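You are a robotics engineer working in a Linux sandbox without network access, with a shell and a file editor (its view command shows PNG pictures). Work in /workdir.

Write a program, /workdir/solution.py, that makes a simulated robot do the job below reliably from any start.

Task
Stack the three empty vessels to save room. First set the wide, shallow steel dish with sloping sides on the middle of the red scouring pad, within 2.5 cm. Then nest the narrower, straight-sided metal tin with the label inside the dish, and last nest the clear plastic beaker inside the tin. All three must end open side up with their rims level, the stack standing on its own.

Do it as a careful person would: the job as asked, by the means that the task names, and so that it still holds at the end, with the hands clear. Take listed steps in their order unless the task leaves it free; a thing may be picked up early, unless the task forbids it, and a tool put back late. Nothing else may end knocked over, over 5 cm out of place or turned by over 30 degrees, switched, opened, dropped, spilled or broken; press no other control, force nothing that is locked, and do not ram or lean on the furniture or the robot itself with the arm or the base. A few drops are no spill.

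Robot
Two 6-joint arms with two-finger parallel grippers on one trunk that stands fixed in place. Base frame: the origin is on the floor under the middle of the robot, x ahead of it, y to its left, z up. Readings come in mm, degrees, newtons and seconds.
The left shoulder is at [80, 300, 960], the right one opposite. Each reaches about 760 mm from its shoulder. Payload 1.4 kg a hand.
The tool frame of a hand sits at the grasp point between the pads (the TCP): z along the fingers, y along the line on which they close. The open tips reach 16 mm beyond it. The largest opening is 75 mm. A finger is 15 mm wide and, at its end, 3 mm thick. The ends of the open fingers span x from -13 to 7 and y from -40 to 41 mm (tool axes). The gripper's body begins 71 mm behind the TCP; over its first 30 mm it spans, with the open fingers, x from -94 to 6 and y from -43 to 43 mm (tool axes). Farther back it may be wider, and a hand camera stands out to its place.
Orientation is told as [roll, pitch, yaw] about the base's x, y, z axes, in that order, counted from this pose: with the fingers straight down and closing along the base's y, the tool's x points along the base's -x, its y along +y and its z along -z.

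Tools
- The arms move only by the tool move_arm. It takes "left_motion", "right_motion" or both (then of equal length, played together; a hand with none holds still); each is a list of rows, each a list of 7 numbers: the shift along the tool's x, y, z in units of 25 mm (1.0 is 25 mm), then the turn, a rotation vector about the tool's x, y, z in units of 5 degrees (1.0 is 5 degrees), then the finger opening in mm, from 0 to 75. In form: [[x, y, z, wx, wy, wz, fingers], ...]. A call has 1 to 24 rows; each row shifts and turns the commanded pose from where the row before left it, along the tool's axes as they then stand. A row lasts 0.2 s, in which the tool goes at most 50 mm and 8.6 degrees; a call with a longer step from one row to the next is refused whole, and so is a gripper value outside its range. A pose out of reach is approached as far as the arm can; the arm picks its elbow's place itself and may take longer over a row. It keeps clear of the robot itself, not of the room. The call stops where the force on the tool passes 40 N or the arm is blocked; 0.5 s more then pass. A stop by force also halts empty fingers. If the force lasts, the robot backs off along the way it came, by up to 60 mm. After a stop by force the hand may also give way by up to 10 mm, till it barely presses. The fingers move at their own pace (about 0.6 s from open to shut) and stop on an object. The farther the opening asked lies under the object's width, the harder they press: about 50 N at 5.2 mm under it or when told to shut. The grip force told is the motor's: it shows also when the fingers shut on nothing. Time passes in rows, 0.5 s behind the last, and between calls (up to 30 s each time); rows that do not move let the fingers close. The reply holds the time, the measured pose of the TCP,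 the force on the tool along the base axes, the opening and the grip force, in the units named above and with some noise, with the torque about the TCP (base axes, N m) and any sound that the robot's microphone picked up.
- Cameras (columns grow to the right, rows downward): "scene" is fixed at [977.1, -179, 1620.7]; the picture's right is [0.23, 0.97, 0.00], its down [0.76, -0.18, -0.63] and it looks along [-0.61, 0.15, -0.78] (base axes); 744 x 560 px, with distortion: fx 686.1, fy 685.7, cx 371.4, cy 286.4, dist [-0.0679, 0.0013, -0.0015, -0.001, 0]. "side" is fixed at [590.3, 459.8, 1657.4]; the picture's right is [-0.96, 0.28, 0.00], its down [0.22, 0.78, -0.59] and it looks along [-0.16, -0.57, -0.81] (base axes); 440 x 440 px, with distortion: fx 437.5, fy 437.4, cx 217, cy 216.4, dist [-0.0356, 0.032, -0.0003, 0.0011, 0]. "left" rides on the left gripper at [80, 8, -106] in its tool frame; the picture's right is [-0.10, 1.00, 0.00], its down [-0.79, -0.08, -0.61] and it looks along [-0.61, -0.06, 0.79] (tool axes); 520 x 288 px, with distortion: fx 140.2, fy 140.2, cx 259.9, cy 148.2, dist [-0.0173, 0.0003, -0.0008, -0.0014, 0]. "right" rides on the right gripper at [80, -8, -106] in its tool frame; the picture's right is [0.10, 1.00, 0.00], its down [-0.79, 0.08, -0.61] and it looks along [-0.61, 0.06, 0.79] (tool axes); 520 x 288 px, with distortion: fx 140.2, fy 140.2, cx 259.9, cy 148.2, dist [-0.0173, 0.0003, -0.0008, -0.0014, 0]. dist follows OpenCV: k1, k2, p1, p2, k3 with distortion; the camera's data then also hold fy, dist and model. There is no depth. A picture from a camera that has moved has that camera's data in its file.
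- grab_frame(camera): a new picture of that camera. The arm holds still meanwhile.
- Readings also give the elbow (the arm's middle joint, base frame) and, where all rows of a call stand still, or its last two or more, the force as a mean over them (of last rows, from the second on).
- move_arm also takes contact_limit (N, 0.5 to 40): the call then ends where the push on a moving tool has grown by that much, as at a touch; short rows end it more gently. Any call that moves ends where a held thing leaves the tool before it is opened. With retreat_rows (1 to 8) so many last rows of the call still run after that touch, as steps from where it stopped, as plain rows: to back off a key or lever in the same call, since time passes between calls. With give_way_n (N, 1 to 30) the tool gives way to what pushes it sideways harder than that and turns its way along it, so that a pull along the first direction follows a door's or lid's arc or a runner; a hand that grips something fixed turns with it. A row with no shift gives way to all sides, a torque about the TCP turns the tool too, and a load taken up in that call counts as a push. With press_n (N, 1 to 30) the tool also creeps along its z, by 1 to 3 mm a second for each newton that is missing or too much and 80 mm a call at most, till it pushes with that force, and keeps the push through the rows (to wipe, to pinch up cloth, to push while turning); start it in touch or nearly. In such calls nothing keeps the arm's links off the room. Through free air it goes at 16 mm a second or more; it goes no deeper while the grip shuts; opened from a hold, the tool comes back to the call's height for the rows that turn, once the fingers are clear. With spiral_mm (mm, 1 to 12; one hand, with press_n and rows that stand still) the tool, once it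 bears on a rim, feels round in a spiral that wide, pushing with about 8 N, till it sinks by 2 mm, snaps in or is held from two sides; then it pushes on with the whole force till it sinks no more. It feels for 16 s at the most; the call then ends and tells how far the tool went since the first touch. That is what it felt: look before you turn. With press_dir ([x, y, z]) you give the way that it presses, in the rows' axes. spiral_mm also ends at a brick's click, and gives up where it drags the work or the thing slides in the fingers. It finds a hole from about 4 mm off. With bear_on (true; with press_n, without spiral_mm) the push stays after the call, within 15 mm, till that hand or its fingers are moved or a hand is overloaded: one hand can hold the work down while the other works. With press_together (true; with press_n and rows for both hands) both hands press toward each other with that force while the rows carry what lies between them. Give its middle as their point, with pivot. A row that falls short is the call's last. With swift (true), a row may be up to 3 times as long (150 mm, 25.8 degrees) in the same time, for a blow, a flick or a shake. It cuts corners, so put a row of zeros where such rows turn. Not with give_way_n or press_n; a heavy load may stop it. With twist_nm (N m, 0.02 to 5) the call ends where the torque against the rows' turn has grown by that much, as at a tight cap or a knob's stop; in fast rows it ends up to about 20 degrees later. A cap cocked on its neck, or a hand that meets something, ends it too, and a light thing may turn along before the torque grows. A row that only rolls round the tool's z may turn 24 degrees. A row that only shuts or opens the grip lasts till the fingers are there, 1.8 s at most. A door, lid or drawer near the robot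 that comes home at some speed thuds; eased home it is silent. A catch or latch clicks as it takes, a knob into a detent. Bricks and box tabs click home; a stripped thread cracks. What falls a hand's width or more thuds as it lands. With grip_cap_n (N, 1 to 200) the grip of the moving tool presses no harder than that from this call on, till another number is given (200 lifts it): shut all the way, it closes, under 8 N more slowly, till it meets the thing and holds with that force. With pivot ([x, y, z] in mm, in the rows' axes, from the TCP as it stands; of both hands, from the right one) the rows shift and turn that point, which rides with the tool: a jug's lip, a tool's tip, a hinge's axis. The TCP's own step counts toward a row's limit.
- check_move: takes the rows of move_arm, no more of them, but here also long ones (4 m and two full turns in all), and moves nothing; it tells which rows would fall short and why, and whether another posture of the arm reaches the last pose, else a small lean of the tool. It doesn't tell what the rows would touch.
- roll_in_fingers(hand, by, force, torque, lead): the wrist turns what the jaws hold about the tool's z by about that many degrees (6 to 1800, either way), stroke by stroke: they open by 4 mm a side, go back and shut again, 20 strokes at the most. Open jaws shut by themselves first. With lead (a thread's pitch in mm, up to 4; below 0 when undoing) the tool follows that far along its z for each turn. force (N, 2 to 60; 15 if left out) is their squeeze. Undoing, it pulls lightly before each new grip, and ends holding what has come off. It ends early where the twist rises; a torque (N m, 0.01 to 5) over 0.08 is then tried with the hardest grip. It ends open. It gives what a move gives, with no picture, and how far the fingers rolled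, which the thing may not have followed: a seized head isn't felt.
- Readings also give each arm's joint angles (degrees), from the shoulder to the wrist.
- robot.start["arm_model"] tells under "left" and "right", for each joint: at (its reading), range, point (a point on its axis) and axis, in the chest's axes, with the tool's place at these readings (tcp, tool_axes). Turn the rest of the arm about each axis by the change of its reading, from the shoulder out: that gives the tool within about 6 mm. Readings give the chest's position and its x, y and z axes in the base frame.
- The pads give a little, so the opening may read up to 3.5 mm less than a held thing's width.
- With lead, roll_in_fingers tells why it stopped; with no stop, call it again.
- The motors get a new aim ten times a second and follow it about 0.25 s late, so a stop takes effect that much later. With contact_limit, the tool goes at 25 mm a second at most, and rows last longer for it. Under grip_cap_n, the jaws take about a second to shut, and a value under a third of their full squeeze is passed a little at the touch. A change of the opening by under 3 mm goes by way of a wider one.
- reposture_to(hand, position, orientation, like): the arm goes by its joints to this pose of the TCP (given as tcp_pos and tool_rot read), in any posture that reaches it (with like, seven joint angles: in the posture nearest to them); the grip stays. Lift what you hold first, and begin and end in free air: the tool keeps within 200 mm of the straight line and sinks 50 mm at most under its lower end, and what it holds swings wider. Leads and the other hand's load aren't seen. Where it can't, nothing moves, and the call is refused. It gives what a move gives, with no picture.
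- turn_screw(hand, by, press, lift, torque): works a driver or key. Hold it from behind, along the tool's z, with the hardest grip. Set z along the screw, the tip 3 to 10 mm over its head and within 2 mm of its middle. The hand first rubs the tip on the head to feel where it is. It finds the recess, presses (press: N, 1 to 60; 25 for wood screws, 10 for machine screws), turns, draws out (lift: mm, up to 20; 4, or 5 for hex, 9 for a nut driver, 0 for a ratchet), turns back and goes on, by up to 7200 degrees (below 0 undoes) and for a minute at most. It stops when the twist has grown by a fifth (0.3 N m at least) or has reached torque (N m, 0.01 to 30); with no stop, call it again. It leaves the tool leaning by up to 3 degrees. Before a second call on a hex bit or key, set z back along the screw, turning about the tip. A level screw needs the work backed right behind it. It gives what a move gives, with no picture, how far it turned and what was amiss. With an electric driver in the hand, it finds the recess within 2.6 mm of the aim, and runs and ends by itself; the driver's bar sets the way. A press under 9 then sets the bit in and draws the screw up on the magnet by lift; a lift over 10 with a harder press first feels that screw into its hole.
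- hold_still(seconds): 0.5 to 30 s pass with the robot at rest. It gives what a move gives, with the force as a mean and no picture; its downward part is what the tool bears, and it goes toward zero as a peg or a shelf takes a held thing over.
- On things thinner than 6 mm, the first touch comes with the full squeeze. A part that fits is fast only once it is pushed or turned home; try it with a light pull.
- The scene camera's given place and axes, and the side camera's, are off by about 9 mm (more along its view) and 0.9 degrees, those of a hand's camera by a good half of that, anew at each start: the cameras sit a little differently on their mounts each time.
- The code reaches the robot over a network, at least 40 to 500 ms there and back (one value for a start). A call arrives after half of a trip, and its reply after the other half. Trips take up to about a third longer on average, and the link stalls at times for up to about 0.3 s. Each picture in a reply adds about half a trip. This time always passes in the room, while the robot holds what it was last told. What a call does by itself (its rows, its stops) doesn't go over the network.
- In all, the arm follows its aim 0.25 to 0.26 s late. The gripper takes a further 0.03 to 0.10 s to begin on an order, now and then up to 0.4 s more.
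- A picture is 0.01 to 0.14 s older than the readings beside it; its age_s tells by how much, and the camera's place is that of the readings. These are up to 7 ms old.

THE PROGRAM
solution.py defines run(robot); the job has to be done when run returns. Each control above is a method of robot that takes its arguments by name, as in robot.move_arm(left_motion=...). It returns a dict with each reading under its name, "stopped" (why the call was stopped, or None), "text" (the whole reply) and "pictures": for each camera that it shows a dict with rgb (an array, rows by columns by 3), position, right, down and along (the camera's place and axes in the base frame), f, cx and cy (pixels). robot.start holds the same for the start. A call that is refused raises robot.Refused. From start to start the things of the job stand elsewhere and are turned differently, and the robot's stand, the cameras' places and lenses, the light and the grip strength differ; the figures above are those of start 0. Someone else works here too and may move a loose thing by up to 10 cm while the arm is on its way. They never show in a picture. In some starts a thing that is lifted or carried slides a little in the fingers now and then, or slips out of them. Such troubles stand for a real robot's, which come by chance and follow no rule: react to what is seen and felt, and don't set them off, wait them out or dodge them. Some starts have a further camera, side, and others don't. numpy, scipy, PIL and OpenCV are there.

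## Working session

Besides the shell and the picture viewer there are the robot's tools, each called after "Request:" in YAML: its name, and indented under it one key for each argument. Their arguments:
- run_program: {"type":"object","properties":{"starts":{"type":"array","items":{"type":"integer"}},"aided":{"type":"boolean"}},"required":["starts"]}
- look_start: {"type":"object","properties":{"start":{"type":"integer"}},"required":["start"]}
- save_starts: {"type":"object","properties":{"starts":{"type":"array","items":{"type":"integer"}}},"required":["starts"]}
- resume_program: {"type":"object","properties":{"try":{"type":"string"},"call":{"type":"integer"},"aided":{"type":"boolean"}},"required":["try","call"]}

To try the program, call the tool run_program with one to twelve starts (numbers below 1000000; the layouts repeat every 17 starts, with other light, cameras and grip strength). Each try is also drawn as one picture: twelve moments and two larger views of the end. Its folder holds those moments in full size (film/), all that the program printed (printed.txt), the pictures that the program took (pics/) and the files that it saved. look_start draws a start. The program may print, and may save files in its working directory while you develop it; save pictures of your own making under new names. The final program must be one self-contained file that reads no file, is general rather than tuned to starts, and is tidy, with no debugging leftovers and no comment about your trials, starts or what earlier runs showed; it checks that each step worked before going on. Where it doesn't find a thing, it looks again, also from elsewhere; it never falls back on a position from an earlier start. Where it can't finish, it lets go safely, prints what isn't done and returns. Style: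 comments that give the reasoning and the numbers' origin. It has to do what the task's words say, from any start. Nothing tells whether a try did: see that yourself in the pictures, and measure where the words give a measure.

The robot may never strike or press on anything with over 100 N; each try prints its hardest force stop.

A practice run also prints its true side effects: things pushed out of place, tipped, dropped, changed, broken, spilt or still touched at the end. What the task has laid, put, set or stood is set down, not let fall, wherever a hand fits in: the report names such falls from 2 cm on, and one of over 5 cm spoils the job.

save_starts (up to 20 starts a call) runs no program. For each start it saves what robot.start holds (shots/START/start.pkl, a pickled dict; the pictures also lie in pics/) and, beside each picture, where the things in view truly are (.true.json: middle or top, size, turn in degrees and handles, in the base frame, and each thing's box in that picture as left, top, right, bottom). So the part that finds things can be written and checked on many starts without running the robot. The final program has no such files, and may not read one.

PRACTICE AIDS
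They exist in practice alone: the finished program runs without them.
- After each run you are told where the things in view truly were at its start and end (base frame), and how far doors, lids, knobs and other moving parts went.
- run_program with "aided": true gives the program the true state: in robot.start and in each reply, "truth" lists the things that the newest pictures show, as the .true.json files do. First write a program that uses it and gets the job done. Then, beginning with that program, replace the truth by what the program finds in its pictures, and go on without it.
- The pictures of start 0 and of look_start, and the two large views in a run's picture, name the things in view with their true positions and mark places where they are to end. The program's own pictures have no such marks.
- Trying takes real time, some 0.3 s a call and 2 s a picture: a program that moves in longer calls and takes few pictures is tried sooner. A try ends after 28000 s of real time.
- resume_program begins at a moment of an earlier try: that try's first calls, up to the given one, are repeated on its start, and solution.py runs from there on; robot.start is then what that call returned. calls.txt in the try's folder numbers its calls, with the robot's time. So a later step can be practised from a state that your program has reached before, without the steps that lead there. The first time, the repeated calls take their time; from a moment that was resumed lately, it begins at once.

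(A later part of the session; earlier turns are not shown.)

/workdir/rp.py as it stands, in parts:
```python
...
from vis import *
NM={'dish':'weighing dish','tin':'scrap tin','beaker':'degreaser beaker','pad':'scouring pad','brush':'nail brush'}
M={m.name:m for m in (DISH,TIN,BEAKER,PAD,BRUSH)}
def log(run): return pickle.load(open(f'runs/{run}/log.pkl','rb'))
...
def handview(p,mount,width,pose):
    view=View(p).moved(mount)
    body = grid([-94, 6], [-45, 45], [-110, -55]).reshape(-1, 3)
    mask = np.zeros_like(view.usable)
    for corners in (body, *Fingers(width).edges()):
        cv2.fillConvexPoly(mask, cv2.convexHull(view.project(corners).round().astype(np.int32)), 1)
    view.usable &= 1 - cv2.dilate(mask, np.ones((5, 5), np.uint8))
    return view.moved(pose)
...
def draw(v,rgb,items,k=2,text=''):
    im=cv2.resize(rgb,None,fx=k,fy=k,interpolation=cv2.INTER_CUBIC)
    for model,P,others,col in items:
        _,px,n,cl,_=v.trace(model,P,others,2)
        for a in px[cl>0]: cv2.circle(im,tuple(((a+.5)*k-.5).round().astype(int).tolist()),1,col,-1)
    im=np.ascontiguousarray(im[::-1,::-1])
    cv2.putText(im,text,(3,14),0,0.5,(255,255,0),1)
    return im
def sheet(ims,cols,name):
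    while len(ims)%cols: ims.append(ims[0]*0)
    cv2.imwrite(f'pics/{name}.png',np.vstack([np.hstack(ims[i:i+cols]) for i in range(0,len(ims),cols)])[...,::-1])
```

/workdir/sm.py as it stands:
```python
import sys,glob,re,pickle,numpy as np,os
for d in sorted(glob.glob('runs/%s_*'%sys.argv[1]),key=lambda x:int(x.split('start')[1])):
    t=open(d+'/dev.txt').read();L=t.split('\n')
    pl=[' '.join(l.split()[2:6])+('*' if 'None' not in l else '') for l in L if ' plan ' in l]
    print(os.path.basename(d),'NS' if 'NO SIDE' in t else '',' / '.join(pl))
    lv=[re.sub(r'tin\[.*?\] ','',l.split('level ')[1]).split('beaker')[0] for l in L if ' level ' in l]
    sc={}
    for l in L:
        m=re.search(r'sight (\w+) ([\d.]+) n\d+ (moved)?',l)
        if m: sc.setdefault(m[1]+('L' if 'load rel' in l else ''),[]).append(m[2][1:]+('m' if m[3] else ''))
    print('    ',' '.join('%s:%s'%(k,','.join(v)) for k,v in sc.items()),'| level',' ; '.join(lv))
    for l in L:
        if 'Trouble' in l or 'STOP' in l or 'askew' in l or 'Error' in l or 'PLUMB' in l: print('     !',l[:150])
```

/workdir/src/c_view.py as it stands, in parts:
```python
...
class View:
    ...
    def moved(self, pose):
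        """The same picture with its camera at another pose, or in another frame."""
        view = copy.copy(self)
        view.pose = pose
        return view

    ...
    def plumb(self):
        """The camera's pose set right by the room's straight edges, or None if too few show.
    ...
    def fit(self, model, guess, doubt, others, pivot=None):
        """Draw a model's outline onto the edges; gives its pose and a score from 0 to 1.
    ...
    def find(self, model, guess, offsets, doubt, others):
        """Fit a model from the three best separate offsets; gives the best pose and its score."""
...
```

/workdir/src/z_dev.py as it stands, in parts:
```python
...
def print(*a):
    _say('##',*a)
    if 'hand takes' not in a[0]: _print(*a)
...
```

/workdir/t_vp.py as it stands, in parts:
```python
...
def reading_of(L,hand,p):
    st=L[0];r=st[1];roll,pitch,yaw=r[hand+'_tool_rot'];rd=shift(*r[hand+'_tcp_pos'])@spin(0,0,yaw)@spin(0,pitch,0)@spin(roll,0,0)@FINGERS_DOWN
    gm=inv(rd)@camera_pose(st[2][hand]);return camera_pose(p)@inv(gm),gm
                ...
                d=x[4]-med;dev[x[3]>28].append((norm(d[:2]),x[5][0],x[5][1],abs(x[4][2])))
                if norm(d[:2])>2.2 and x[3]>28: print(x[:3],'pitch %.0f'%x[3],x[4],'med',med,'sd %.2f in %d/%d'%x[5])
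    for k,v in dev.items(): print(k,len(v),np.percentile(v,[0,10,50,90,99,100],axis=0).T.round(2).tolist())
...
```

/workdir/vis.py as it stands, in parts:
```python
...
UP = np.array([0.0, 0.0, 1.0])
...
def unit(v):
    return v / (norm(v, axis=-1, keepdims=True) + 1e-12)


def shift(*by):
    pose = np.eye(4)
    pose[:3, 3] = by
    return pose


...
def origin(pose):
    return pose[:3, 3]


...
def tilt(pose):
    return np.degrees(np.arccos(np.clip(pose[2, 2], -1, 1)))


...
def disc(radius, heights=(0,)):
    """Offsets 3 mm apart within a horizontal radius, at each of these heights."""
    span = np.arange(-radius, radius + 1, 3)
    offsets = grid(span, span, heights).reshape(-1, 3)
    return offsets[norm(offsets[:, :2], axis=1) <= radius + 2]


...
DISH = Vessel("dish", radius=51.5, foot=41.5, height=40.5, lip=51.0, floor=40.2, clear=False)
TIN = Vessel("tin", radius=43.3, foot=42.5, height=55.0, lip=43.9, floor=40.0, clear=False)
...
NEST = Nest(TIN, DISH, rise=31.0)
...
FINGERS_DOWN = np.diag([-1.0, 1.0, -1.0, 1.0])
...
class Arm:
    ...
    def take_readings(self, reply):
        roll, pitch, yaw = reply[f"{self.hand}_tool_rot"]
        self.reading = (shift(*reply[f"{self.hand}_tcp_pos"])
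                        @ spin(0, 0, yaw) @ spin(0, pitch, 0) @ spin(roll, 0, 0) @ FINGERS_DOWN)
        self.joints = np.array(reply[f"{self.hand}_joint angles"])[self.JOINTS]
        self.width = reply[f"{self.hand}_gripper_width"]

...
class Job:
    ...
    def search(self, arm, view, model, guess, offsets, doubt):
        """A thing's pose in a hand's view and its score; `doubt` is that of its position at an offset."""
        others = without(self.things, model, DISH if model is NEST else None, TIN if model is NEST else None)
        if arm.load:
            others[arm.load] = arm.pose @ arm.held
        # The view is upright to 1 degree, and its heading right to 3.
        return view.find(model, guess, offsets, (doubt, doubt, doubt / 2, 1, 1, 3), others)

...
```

```bash
cd /workdir; python sm.py 012 | cut -c1-260; grep -h "level" runs/012*/dev.txt | cut -c1-150; echo; sed -n '/takes the beaker/,/fingers 72/p' runs/012_start36/dev.txt | sed 's/dish\[[^]]*\] t[0-9.]* //g; s/corr.*off//' | grep -v "went\|settle" | cut -c1-200; echo; grep -h "fingers 0\|fingers 2\|fingers 7" runs/012_start3[57]/dev.txt | cut -c1-170; sed -n '/takes the dish/,/fingers 2/p' runs/012_start35/dev.txt | sed 's/tin\[.*//' | cut -c1-220
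```

```text
012_start35  dish right -1 55 / tin right -1 60 / beaker right 0 70
     dish:.51,.47 padL:.86 tin:.71,.57 dishL:.65,.67 beaker:.72,.54 tinL:.57,.50 | level 0.54 tilt 2.3 nest 0.53 [-4. -2. -0.] t2  ; 0.37 tilt 3.3 nest 0.47 [-2.  2.  0.] t2 
012_start36  dish left 1 40 / dish left 1 40 / tin right 1 55 / beaker left 0 40
     dish:.60,.61m,.65,.74 padL:.91 tin:.70,.56 dishL:.75,.78,.78,.78 beaker:.77,.72 tinL:.53,.51,.58 | level 0.70 tilt 1.5 nest 0.66 [-3.  2.  1.] t2  ; 0.56 tilt 1.2 nest 0.61 [-4.  4.  2.] t2 
012_start37  dish left -1 45 / tin right 1 55 / beaker left 0 55
     dish:.49,.58 padL:.94 tin:.76,.65 dishL:.78,.74 beaker:.67,.51 tinL:.51,.45 | level 0.53 tilt 2.0 nest 0.58 [-4.  2.  1.] t2  ; 0.42 tilt 1.8 nest 0.53 [-5. -1.  1.] t2 
012_start39  dish left 1 50 / tin right 1 40* / tin left -1 45 / tin left 1 40 / beaker left 0 65
     dish:.46,.59 padL:.86 tin:.69,.65,.75,.63m,.68,.70 dishL:.85,.83,.84 beaker:.72,.70 tinL:.51,.41 | level 0.50 tilt 2.7 nest 0.54 [-0.  1.  2.] t2  ; 0.37 tilt 1.9 nest 0.50 [-7.  3.  5.] t2 
012_start58  dish right 1 45 / tin right 1 50 / beaker left 0 40
     dish:.46,.57 padL:.89 tin:.78,.71 dishL:.74,.76,.76 beaker:.51,.48 tinL:.48,.44 | level 0.60 tilt 2.4 nest 0.57 [ 3. -2.  5.] t2  ; 0.45 tilt 1.9 nest 0.55 [ 0.  1. -2.] t1 
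 135.7 level 0.54 tilt 2.3 nest 0.53 [-4. -2. -0.] tin[688, -25, 823, 883] t2 beaker[537, 63, 800, 885] t0
 195.8 level 0.37 tilt 3.3 nest 0.47 [-2.  2.  0.] tin[688, -25, 823, 882] t2 beaker[692, -31, 828, 915] t2
 147.2 level 0.70 tilt 1.5 nest 0.66 [-3.  2.  1.] tin[509, 175, 823, 882] t2 beaker[556, 330, 800, 885] t0
 207.0 level 0.56 tilt 1.2 nest 0.61 [-4.  4.  2.] tin[510, 175, 823, 882] t2 beaker[519, 172, 828, 915] t2
 151.2 level 0.53 tilt 2.0 nest 0.58 [-4.  2.  1.] tin[617, 63, 823, 882] t2 beaker[546, 177, 800, 885] t0
 214.3 level 0.42 tilt 1.8 nest 0.53 [-5. -1.  1.] tin[618, 63, 824, 882] t2 beaker[621, 58, 828, 915] t2
 199.9 level 0.50 tilt 2.7 nest 0.54 [-0.  1.  2.] tin[593, 196, 823, 882] t2 beaker[710, 464, 800, 885] t0
 269.8 level 0.37 tilt 1.9 nest 0.50 [-7.  3.  5.] tin[593, 196, 823, 882] t2 beaker[597, 194, 828, 916] t2
 154.1 level 0.60 tilt 2.4 nest 0.57 [ 3. -2.  5.] tin[551, 85, 824, 882] t2 beaker[647, 226, 800, 885] t0
 229.4 level 0.45 tilt 1.9 nest 0.55 [ 0.  1. -2.] tin[551, 85, 825, 881] t1 beaker[558, 83, 829, 915] t1

 153.8 ## The left hand takes the beaker to the tin.
 158.8   fingers 0 -> 58.5 moved [0.4 0.4 0. ] tin[509, 175, 823, 882] t2 beaker[557, 330, 800, 885] t0
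 160.6  load 0.81 w 58.5 d [ 2.2  0.2 -1.9] [0.  0.7 0. ] beaker[556, 330, 826, 912] t0
 163.7  load 0.54 w 58.5 d [ 0.1 -0.3 -1.9] [ 0.1  0.3 -0.1] beaker[452, 281, 908, 995] t1
 163.7  sight tin 0.53 n3   [ -3.   6. -12.] [ 0.8  3.2 -1.1] | load rel [-52.3 106.  111.4] tilt [0.6 0.7] | beaker[452, 281, 908, 995] t1 tin[509, 175, 823, 882] t2
 169.5  load 0.60 w 58.5 d [-0.   0.3  1.4] [ 0.1  0.1 -0. ] beaker[507, 178, 893, 981] t2
 169.5  sight tin 0.51 n3   [ -9.  10. -11.] [ 0.1  3.4 -0.4] | load rel [-3.8  3.4 98.1] tilt [ 0.1 -0.9] | beaker[507, 178, 893, 981] t2 tin[509, 175, 823, 882] t2
 171.3  load 0.60 w 58.5 d [-1.4 -0.4  5. ] [-0.2  1.8  0.2] beaker[513, 175, 893, 981] t2
 171.3  sight tin 0.58 n3   [-9. 10. -9.] [ 0.   3.3 -0.4] | load rel [ -0.3   0.7 100.1] tilt [-0.9 -0.1] | beaker[513, 175, 893, 981] t2 tin[509, 175, 823, 882] t2
 173.5    down [-1.3  1.2 48. ] want 15.0 got 18.2 beaker[511, 174, 876, 962] t0
 175.3    down [ 0.5  0.1 35.2] want 15.0 got 12.8 beaker[513, 173, 863, 949] t1
 177.1    down [ 0.  -0.1 19.8] want 15.0 got 15.4 beaker[512, 173, 848, 934] t1
 178.9    down [-0.1 -0.4  6.4] want 13.8 got 13.4 beaker[513, 174, 834, 921] t1
 180.1    down [-0.2  0.3  3.4] want 3.0 got 3.0 beaker[512, 174, 831, 918] t1
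 181.2    down [ 0.7 -0.3  2. ] want 3.0 got 1.4 beaker[514, 173, 829, 916] t1
 182.4    down [ 1.2 -0.2  1.4] want 3.0 got 0.6 beaker[514, 173, 829, 916] t1
 183.6    down [ 1.7 -0.6 -0.1] want 3.0 got 1.5 beaker[515, 173, 827, 915] t2
 186.6   fingers 72 -> 72.5 moved [0.2 0.4 0.1] tin[510, 175, 823, 882] t2 beaker[519, 172, 828, 915] t2

  42.4   fingers 0 -> 5.1 moved [-0.2  0.4 -1.2] dish[547, -194, 800, 844] t2 tin[655, -461, 800, 855] t0 beaker[537, 63, 800, 885] t0
  60.3   fingers 24.6 -> 24.6 moved [2.4 1.4 2.7] dish[684, -29, 809, 850] t0 tin[655, -461, 800, 855] t0 beaker[537, 63, 800, 885] t0
  89.1   fingers 0 -> 6.8 moved [ 0.1  0.1 -0.5] dish[684, -29, 809, 850] t0 tin[658, -465, 800, 856] t0 beaker[537, 63, 800, 885] t0
 112.5   fingers 26.5 -> 26.7 moved [0.1 0.2 0.7] dish[688, -24, 809, 850] t0 tin[688, -25, 823, 883] t2 beaker[537, 63, 800, 885] t0
 149.3   fingers 0 -> 59.4 moved [ 0.   0.  -0.1] dish[688, -24, 809, 850] t0 tin[688, -25, 823, 883] t2 beaker[537, 63, 800, 885] t0
 172.9   fingers 72 -> 72.6 moved [0. 0. 0.] dish[688, -24, 809, 850] t0 tin[688, -25, 823, 882] t2 beaker[692, -31, 828, 915] t2
  51.4   fingers 0 -> 4.5 moved [ 0.2  0.3 -2. ] dish[532, -97, 800, 841] t0 tin[584, -332, 800, 855] t0 beaker[546, 177, 800, 885] t0
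  74.6   fingers 24.5 -> 24.3 moved [0.1 0.2 0.1] dish[617, 61, 809, 850] t0 tin[584, -332, 800, 855] t0 beaker[546, 177, 800, 885] t0
 102.9   fingers 0 -> 6.0 moved [ 2.4 -1.   2.8] dish[617, 61, 809, 850] t0 tin[595, -330, 799, 859] t2 beaker[546, 177, 800, 885] t0
 126.5   fingers 25.7 -> 25.8 moved [0.  0.1 0.3] dish[618, 63, 809, 850] t0 tin[617, 63, 823, 882] t2 beaker[546, 177, 800, 885] t0
 164.6   fingers 0 -> 59.7 moved [0.1 0.4 0.1] dish[618, 63, 809, 850] t0 tin[617, 63, 823, 882] t2 beaker[546, 177, 800, 885] t0
 190.1   fingers 72 -> 71.7 moved [ 0.5 -0.3  0.7] dish[618, 63, 809, 850] t0 tin[618, 63, 824, 882] t2 beaker[621, 58, 828, 915] t2
  36.7 ## The right hand takes the dish to the pad.
  39.0   settle n1 [-0.6 -0.9 -0.8] 0.3 st322
  41.0   settle n0 [-0.4  0.  -0.6] 0.3 st317
  42.4   fingers 0 -> 5.1 moved [-0.2  0.4 -1.2] dish[547, -194, 800, 844] t2 
  44.1  load 0.62 w 5.1 d [-3.5 -2.  -0.3] [ 0.2 -0.5  1.9] dish[546, -194, 825, 870] t2
  48.3   went right [-1.7  0.4 -1.6] 0.4
  48.3  load 0.53 w 4.9 d [ 0.4 -0.9 -0.6] [-1.2 -0.9  0.5] dish[643, 19, 893, 934] t0
  48.3  sight pad 0.86 n3  corr [-0.6 -1.  -1.1] [0. 0. 0.] off [-2.  3. -0.] [ 2.5 -1.3 -1.7] | load rel [-39.6  50.7 126.1] tilt [-1.3 -0.7] | dish[643, 19, 893, 934] t0 pad[682, -31, 800, 809] t0
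  50.9   went right [-2.3 -1.  -2.7] 0.6
  52.4   settle n1 [ 0.4  0.6 -0.7] 0.2 st478
  52.4  load 0.61 w 4.6 d [0.1 0.5 0.5] [-0.  -2.4  0. ] dish[684, -28, 816, 860] t1
  53.9    down [-0.   0.2  7.2] want 3.0 got 2.4 dish[683, -29, 813, 856] t1
  55.1    down [-0.4  0.   4.3] want 3.0 got 2.9 dish[683, -29, 810, 853] t1
  56.2    down [0.5 0.1 3.7] want 3.0 got 0.6 dish[683, -29, 809, 853] t1
  57.4    down [0.8 0.4 2.5] want 3.0 got 1.2 dish[684, -29, 809, 852] t1
  60.3   fingers 24.6 -> 24.6 moved [2.4 1.4 2.7] dish[684, -29, 809, 850] t0 
```

```bash
cd /workdir; grep -B7 -A3 STOPPED runs/011_start44/dev.txt | cut -c1-200; python - <<'EOF'
from rp import *
np.set_printoptions(suppress=True,linewidth=200,precision=1)
L=log('012_start58');T=[e for e in L if e[0]=='move'][-1][3];print(T['scrap tin'])
import glob
for f in sorted(glob.glob('runs/012*/dev.txt')+glob.glob('runs/010*/dev.txt')):
    t=open(f).read();s=t[t.rindex('takes the tin to'):];s=s[:s.index('fingers 2')+200].split('\n')
    import re
    out=[]
    for l in s:
        m=re.search(r'tin\[(\d+), (-?\d+), (\d+), (\d+)\] t(\d+)',l)
        if m and 'sight' in l: out=[re.search(r'load rel.*?tilt \[.*?\]',l)[0].replace('load rel',''),'%d'%(int(m[4])-int(m[3])-55)]
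        if m and ('down' in l or 'fingers 2' in l): out.append('%d'%(int(m[4])-int(m[3])-55)+(('(%s)'%re.search(r'down \[(.*?)\]',l)[1].split()[2]) if 'down' in l else ''))
    print(f[5:-8],re.findall(r'plan tin (\w+ \S+ \d+)',t)[-1],' '.join(out))
EOF
```

```text
  32.0   settle n1 [-1.8  0.2  1.3] 0.1 st480
  32.0  sight tin 0.66 n3  corr [-1.4 -1.9 -1.3] [-0. -0.  0.] off [-12.  16.  16.] [-1.  -1.   1.2]  tin[580, -67, 800, 855] t0
  32.0 ## The left hand takes the tin aside.
  33.6   settle n1 [-0.5 -0.1  1.1] 0.2 st479
  35.6   settle n0 [-1.7 -0.3 -2.2] 0.3 st473
  37.0   fingers 0 -> 5.9 moved [ 1.6 -0.9  0.6] dish[651, 79, 800, 841] t0 tin[584, -73, 800, 858] t1 beaker[636, 372, 800, 885] t0
  39.4  load 0.62 w 5.7 d [-2.4  1.2  4.1] [ 0.1 -1.4  1.4] tin[581, -70, 840, 900] t2
  41.7 STOPPED stopped in row 8 (left hand): the held thing left the tool; the commanded pose is now the measured one
  41.7 ## Trouble: the left arm was stopped: stopped in row 8 (left hand): the held thing left the tool; the commanded pose is now the measured one.
  42.9   fingers 0 -> 0.0 moved [-0.1 -0.4  0.1] dish[651, 79, 800, 841] t0 tin[585, -40, 800, 855] t0 beaker[636, 372, 800, 885] t0
  46.3   fingers 20.0 -> 19.9 moved [0.7 0.7 0.1] dish[651, 79, 800, 841] t0 tin[585, -40, 800, 855] t0 beaker[636, 372, 800, 885] t0
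{'name': 'scrap tin', 'centre': [551.0, 85.0, 853.0], 'size': [90.0, 88.0, 55.0], 'yaw': 60.0, 'tilt': 1, 'foot_top_z': [825.0, 881.0]}
010_start11 right 1 40  [ 0.   0.4 67.6] tilt [-0.3 -0.5] 1 1(21.5) 1(6.7) 2(3.9) 2(1.7) 2(-0.2) 2(-1.9) 3(-2.2) 3
010_start13 right 1 55  [-0.1  1.4 67.8] tilt [0.4 0.5] 2 3(21.1) 2(5.2) 3(3.) 3(1.) 3(-0.4) 3(-1.9) 3(-2.4) 3
010_start14 right 1 50  [-0.3 -0.4 65.3] tilt [0.3 0.5] 3 3(16.4) 2(4.2) 1(2.5) 1(0.9) 0(0.5) 1
010_start5 left 1 45  [ 0.   0.3 69.6] tilt [-0.1 -0.4] 1 0(25.7) 1(10.5) 0(7.5) 0(5.6) 1(3.4) 1(1.1) 1(-1.1) 1(-2.2) 2(-3.) 2
010_start6 right 1 45  [-0.9  0.4 67. ] tilt [ 0.2 -0.3] 2 3(21.4) 2(5.2) 1(2.8) 1(1.6) 1(-0.7) 1(-2.4) 1(-3.4) 2
010_start7 right 1 55  [ 0.9  0.7 65.1] tilt [0.5 0.6] 3 3(21.) 3(5.) 2(2.5) 2(0.7) 1(-1.) 1(-1.3) 3
012_start35 right -1 60  [-0.7 -0.9 66.7] tilt [0.3 0.6] 4 5(17.8) 5(9.) 5(6.) 4(3.7) 5(2.3) 5(1.8) 5
012_start36 right 1 55  [-1.5  0.4 68.4] tilt [-0.1 -0.2] 5 5(23.4) 5(9.7) 5(5.8) 5(2.2) 4(1.3) 5(-1.4) 4(-1.9) 4
012_start37 right 1 55  [ 0.3 -0.4 64.8] tilt [0.9 1. ] 3 2(16.5) 3(8.7) 3(4.8) 3(3.7) 3(-0.5) 3(-1.) 3(-2.) 4
012_start39 left 1 40  [-0.3  1.6 66.2] tilt [ 0.2 -0.5] 1 1(21.7) 1(9.2) 1(6.1) 1(4.3) 1(1.1) 1(-2.) 2(-3.4) 2(-4.6) 4(-6.) 4
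012_start58 right 1 50  [ 0.8  0.8 64.7] tilt [-0.2  0.6] 3 4(15.4) 4(5.6) 3(0.7) 4(-1.3) 4(-2.2) 3(-3.) 3
```

```bash
cd /workdir; cat > t_tl.py <<'EOF'
from t_rel import *
ims=[]
for d in sorted(glob.glob('runs/%s_*'%sys.argv[1])):
    L=log(d[5:]);i=[k for k,e in enumerate(L) if e[0]=='level'][0]
    e=[e for e in L[:i] if e[0]=='sight' and e[10]=='tin'][-1]
    _,pi,hand,name,first,vp,ap,mount,width,things,load,held,T=e
    f=unit(ap[:3,2]*[1,1,0]);s=np.cross(UP,f);side=np.sign((origin(ap)-origin(ap@held))@s)
    def dirs(P): return np.degrees([P[:3,2]@f,P[:3,2]@s*side])
    p=pic(L,pi);v=handview(p,mount,width,vp);l=ap@held
    free,sc=v.fit(TIN,l,(3,3,3,6,6,6),{})
    ims.append(draw(v,p['rgb'],[(TIN,l,{},(0,160,255))],3,'')[230:650,400:1160].copy())
    _,pi,things,T2=L[i];h2=L[pi][1];p=pic(L,pi);reading,gm=reading_of(L,h2,p)
    m2=([e[7] for e in L if e[0]=='sight' and e[2]==h2]+[gm])[0];w=[e[2][h2+'_gripper_width'] for e in L[:pi] if e[0]=='move'][-1]
    v=handview(p,m2,w,reading@m2);v=v.moved(v.plumb());n,_=v.find(NEST,things['tin'],disc(42,range(-32,33,8)),(8,8,8,1,1,1),{})
    P,s2=v.find(TIN,n,disc(6),(4,4,3,5,5,5),{DISH:shift(0,0,-31)@n})
    D,s3=v.find(DISH,shift(0,0,-31)@n,disc(6),(4,4,3,5,5,5),{TIN:P})
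    print(d[5:],'pitch %.0f'%tilt(ap@FINGERS_DOWN),'held',dirs(l),'free',dirs(free),'%.2f'%sc,'| after',dirs(P),'%.2f'%s2,'dish',dirs(D),'true %.1f'%((np.diff(T2['scrap tin']['foot_top_z'])[0]-55)/1.52))
sheet(ims[:4],2,'b1')
EOF
python t_tl.py 012
```

```text
012_start35 pitch 57 held [ 0.4 -0.6] free [ 0.4 -0.6] 0.49 | after [1.5 1.5] 0.53 dish [-0.4  1.1] true 3.3
012_start36 pitch 53 held [-0.2 -0. ] free [-0.2 -0.1] 0.62 | after [ 1.1 -1.2] 0.70 dish [0.1 0.8] true 2.6
012_start37 pitch 52 held [ 1.3 -0.1] free [ 0.5 -0. ] 0.55 | after [-1.8 -0.2] 0.53 dish [-0.2  0.1] true 2.6
012_start39 pitch 38 held [ 0.3 -0.5] free [ 0.3 -0.5] 0.59 | after [-2.7  0.6] 0.49 dish [-0.6  0.3] true 2.6
012_start58 pitch 45 held [0.3 0.5] free [0.3 0.4] 0.60 | after [-0.  -2.2] 0.61 dish [-0.1  0.4] true 2.0
```

View /workdir/pics/b1.png

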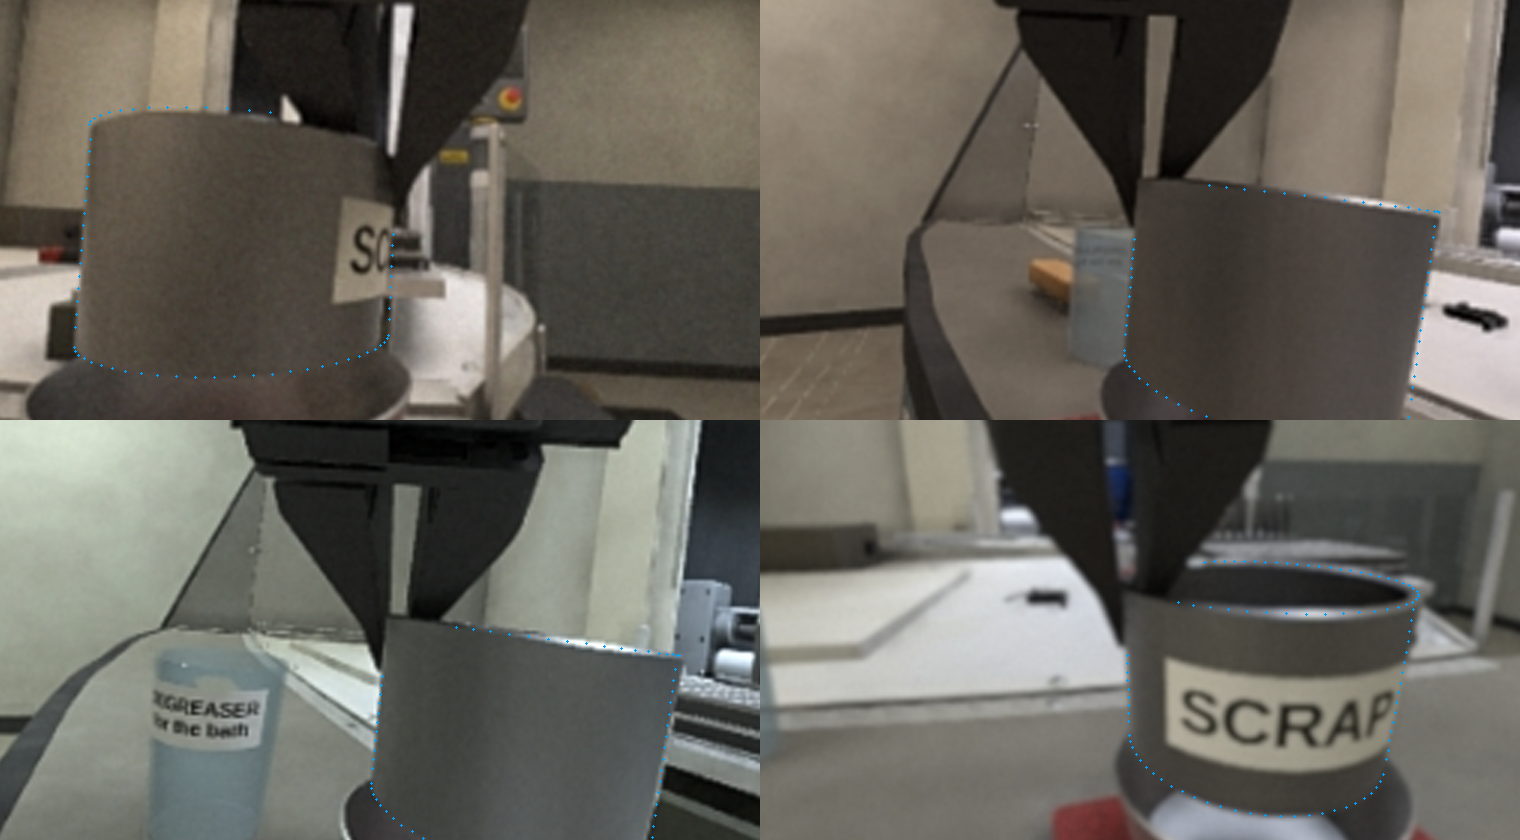

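```bash
cd /workdir && wc -l src/*.py && cat src/a_head.py src/b_models.py
```

```text
  103 src/a_head.py
  155 src/b_models.py
  221 src/c_view.py
  222 src/d_arm.py
  105 src/e_map.py
  133 src/f_plan.py
  395 src/g_job.py
  160 src/vis0.py
   96 src/z_dev.py
 1590 total
"""Stack a steel dish, a tin and a beaker on a scouring pad.

The fixed cameras map the counter. The arms read their own pose only to some
millimetres and degrees, so near a thing each hand is guided by its own camera,
which sees the fingers, the load and the target in one picture. After every
move the counter is mapped anew, and the next move follows from that map.

Lengths are in mm and angles in degrees. A pose is a 4 x 4 matrix.
"""
import copy
import itertools
from dataclasses import dataclass

import cv2
import numpy as np
from numpy.linalg import inv, norm

COUNTER = 800.0  # height of the work top, as measured
UP = np.array([0.0, 0.0, 1.0])


class Trouble(Exception):
    """A step did not go as planned; the counter has to be mapped again."""


# ------------------------------------------------------------------ geometry

def unit(v):
    return v / (norm(v, axis=-1, keepdims=True) + 1e-12)


def shift(*by):
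    pose = np.eye(4)
    pose[:3, 3] = by
    return pose


def spin(*rotation_vector):
    pose = np.eye(4)
    pose[:3, :3] = cv2.Rodrigues(np.radians(np.array(rotation_vector, float)))[0]
    return pose


def rotation_of(pose):
    """The rotation vector of a pose that is turned by less than half a turn."""
    r = pose[:3, :3]
    sine = np.array([r[2, 1] - r[1, 2], r[0, 2] - r[2, 0], r[1, 0] - r[0, 1]]) / 2
    return unit(sine) * np.degrees(np.arctan2(norm(sine), (np.trace(r) - 1) / 2))


def origin(pose):
    return pose[:3, 3]


def located(pose, position):
    """The same orientation at another position."""
    return shift(*(position - origin(pose))) @ pose


def carry(pose, points):
    return points @ pose[:3, :3].T + origin(pose)


def tilt(pose):
    return np.degrees(np.arccos(np.clip(pose[2, 2], -1, 1)))


def levelled(pose):
    """The pose turned about its origin, the shortest way, until its z points up."""
    return located(spin(*unit(np.cross(pose[:3, 2], UP)) * tilt(pose)) @ pose, origin(pose))


def gap(a, b):
    """The distance and the angle between two poses."""
    return norm(origin(a) - origin(b)), norm(rotation_of(inv(a) @ b))


def apart(a, b):
    """The horizontal distance between two poses."""
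    return norm((origin(a) - origin(b))[:2])


def between(a, b, share):
    turned = a @ spin(*share * rotation_of(inv(a) @ b))
    return located(turned, origin(a) + share * (origin(b) - origin(a)))


def grid(xs, ys, zs):
    return np.stack(np.meshgrid(xs, ys, zs, indexing="ij"), -1).astype(float)


def disc(radius, heights=(0,)):
    """Offsets 3 mm apart within a horizontal radius, at each of these heights."""
    span = np.arange(-radius, radius + 1, 3)
    offsets = grid(span, span, heights).reshape(-1, 3)
    return offsets[norm(offsets[:, :2], axis=1) <= radius + 2]


def evenly(count):
    """A column of numbers spread evenly between -1 and 1."""
    return ((np.arange(count) + 0.5) / count * 2 - 1)[:, None]


# -------------------------------------------------------------------- models
# A model's outline(eye) gives points on the edges that it shows to a camera at
# `eye`, their tangents (both in the model's frame), and how each point looks:
UNSEEN = 0
EDGE = 1   # a step of brightness or colour, of either sign
GLEAM = 2  # a thin bright line, as on a steel rim
BLUER = 3  # the border of clear plastic: whatever lies behind it looks bluer
REDDER = 4  # the border of the pad


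@dataclass(frozen=True)
class Vessel:
    """An open cone; its frame lies in the middle of the rim, z up."""
    name: str
    radius: float  # outside, at the rim
    foot: float    # outside, at the bottom
    height: float
    lip: float     # along the middle of the rim
    floor: float   # inside, at the bottom
    clear: bool

    def outline(self, eye, density=1):
        eye = eye[..., None, :]
        high = eye[..., 2:]
        near = unit(eye * [1, 1, 0])
        side = np.cross(UP, near)
        slope = (self.radius - self.foot) / self.height
        # The outer wall faces the eye within this angle to either side.
        facing = np.arccos(np.clip((self.radius + slope * high) / norm(eye[..., :2], axis=-1, keepdims=True), -1, 1))

        def ring(angle, radius, depth):
            c, s = np.cos(angle), np.sin(angle)
            return radius * (c * near + s * side) - depth * UP, c * side - s * near

        wall = (BLUER if self.clear else EDGE) * (facing > 0.3)
        parts = [(*ring(facing * evenly(14 * density), self.foot, self.height), wall)]
        for sign in (-1, 1):
            depth = self.height * (0.5 + 0.45 * evenly(8 * density))
            flank, _ = ring(sign * facing, self.radius - slope * depth, depth)
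            parts.append((flank, unit(flank[..., -1:, :] - flank[..., :1, :]), wall))
        around = np.pi * evenly(32 * density)
        in_front = np.abs(around) < facing
        if self.clear:  # only its silhouette shows
            parts.append((*ring(around, self.lip, 0), BLUER * (in_front ^ (high > 0))))
        else:
            parts.append((*ring(around, self.lip, 0.5), GLEAM * (in_front | (high > 0))))
            depth = self.height - 1.5
            bottom, tangents = ring(np.pi * evenly(16 * density), self.floor, depth)
            in_mouth = bottom + (eye - bottom) * depth / np.maximum(high + depth, 1)
            parts.append((bottom, tangents, EDGE * (high > 0) * (norm(in_mouth, axis=-1, keepdims=True) < self.lip - 4)))
        points, tangents, looks = (np.concatenate(x, -2) for x in zip(*(np.broadcast_arrays(*p) for p in parts)))
        return points, tangents, looks[..., 0]

    def hides(self, eye, points):
        """Whether the line of sight to each point crosses the wall or the bottom."""
        eye = eye[..., None, :]
        ray = points - eye
        slope = (self.radius - self.foot) / self.height
        start, growth = self.radius + slope * eye[..., 2], slope * ray[..., 2]
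        a = (ray[..., :2] ** 2).sum(-1) - growth ** 2
        b = (ray * eye)[..., :2].sum(-1) - start * growth
        square = b * b - a * ((eye[..., :2] ** 2).sum(-1) - start ** 2)
        t = (1 - self.height - eye[..., 2]) / (ray[..., 2] + 1e-9)
        hidden = (t > 0) & (t < 1) & (norm((eye + t[..., None] * ray)[..., :2], axis=-1) < self.foot)
        for sign in (-1, 1):
            t = (sign * np.sqrt(np.abs(square)) - b) / (a + 1e-9)
            z = eye[..., 2] + t * ray[..., 2]
            # 2 mm are added at both ends, since an edge blurs over its neighbours.
            hidden |= (square > 0) & (t > 0) & (t < 1) & (z < 2) & (z > -self.height - 2)
        return hidden


@dataclass(frozen=True)
class Nest:
    """A vessel together with the one that it stands in; the frame is the inner one's."""
    inner: Vessel
    outer: Vessel
    rise: float  # of the inner rim above the outer one

    def outline(self, eye, density=1):
        up = self.rise * UP
        points, tangents, looks = self.inner.outline(eye, density)
        inner = points, tangents, looks * ~self.outer.hides(eye + up, points + up)
        points, tangents, looks = self.outer.outline(eye + up, density)
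        outer = points - up, tangents, looks * ~self.inner.hides(eye, points - up)
        return [np.concatenate(pair, axis) for *pair, axis in zip(inner, outer, (-2, -2, -1))]


def polyline(corners, spacing):
    """Points along straight edges, kept off the corners, and their tangents."""
    points, tangents = [], []
    for a, b in zip(corners[:-1], corners[1:]):
        count = int(np.ceil(norm(b - a) / spacing))
        points.append((a + b) / 2 + 0.45 * evenly(count) * (b - a))
        tangents.append(np.tile(unit(b - a), (count, 1)))
    return np.concatenate(points), np.concatenate(tangents)


@dataclass(frozen=True)
class Block:
    """A box; its frame lies in the middle of its top, x along its length."""
    name: str
    length: float
    width: float
    height: float
    hue: tuple  # log(red / green) and log(green / blue), less those of the room

    @property
    def radius(self):
        return np.hypot(self.length, self.width) / 2

    def covers(self, points):
        return (np.abs(points[..., :2]) < [self.length / 2, self.width / 2]).all(-1)

    def outline(self, eye, density=1):
        corners = np.array([[1, 1, 0], [-1, 1, 0], [-1, -1, 0], [1, -1, 0], [1, 1, 0]])
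        points, tangents = polyline(corners * [self.length, self.width, 0] / 2, 10 / density)
        # Where a side faces the eye, its lower edge borders on the counter.
        facing = ((eye[..., None, :] - points) * np.cross(tangents, UP)).sum(-1, keepdims=True) > 0
        points = points - facing * self.height * UP
        return points, np.broadcast_to(tangents, points.shape), np.full(points.shape[:-1], REDDER)


@dataclass(frozen=True)
class Fingers:
    """The two fingers as their own camera sees them, in the tool frame."""
    opening: float

    # One finger, traced in hand pictures: up the inner edge and down the outer one.
    # y counts outward from the face of the pad.
    TRACE = np.array([[-35.3, 0, -25], [-13.8, 0, 8], [3, -1.9, 12],
                      [7, 2, 12], [7, 5.5, -10], [7, 18.4, -41], [7, 23.3, -55]])

    def edges(self):
        return [(self.TRACE + [0, self.opening / 2, 0]) * [1, sign, 1] for sign in (-1, 1)]

    def outline(self, eye, density=1):
        lines = [polyline(part, 4 / density) for edge in self.edges() for part in (edge[:3], edge[3:])]
        points, tangents = (np.concatenate(x) for x in zip(*lines))
        points = np.broadcast_to(points, eye.shape[:-1] + points.shape)
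        return points, np.broadcast_to(tangents, points.shape), np.full(points.shape[:-1], EDGE)


# The sizes are measured; the inner ones are fitted to the edges in close pictures.
DISH = Vessel("dish", radius=51.5, foot=41.5, height=40.5, lip=51.0, floor=40.2, clear=False)
TIN = Vessel("tin", radius=43.3, foot=42.5, height=55.0, lip=43.9, floor=40.0, clear=False)
BEAKER = Vessel("beaker", radius=30.5, foot=25.5, height=85.0, lip=30.5, floor=26.0, clear=True)
# The tin is wider than the dish's bottom and rests on its sloping wall.
NEST = Nest(TIN, DISH, rise=31.0)
# The pad measures 150 x 100 x 9, but its rounded edges make its silhouette that of a smaller box.
PAD = Block("pad", length=147.0, width=97.0, height=8.0, hue=(0.8, -0.05))
BRUSH = Block("brush", length=95.0, width=36.0, height=34.0, hue=(0.25, 0.3))
VESSELS = (DISH, TIN, BEAKER)
```

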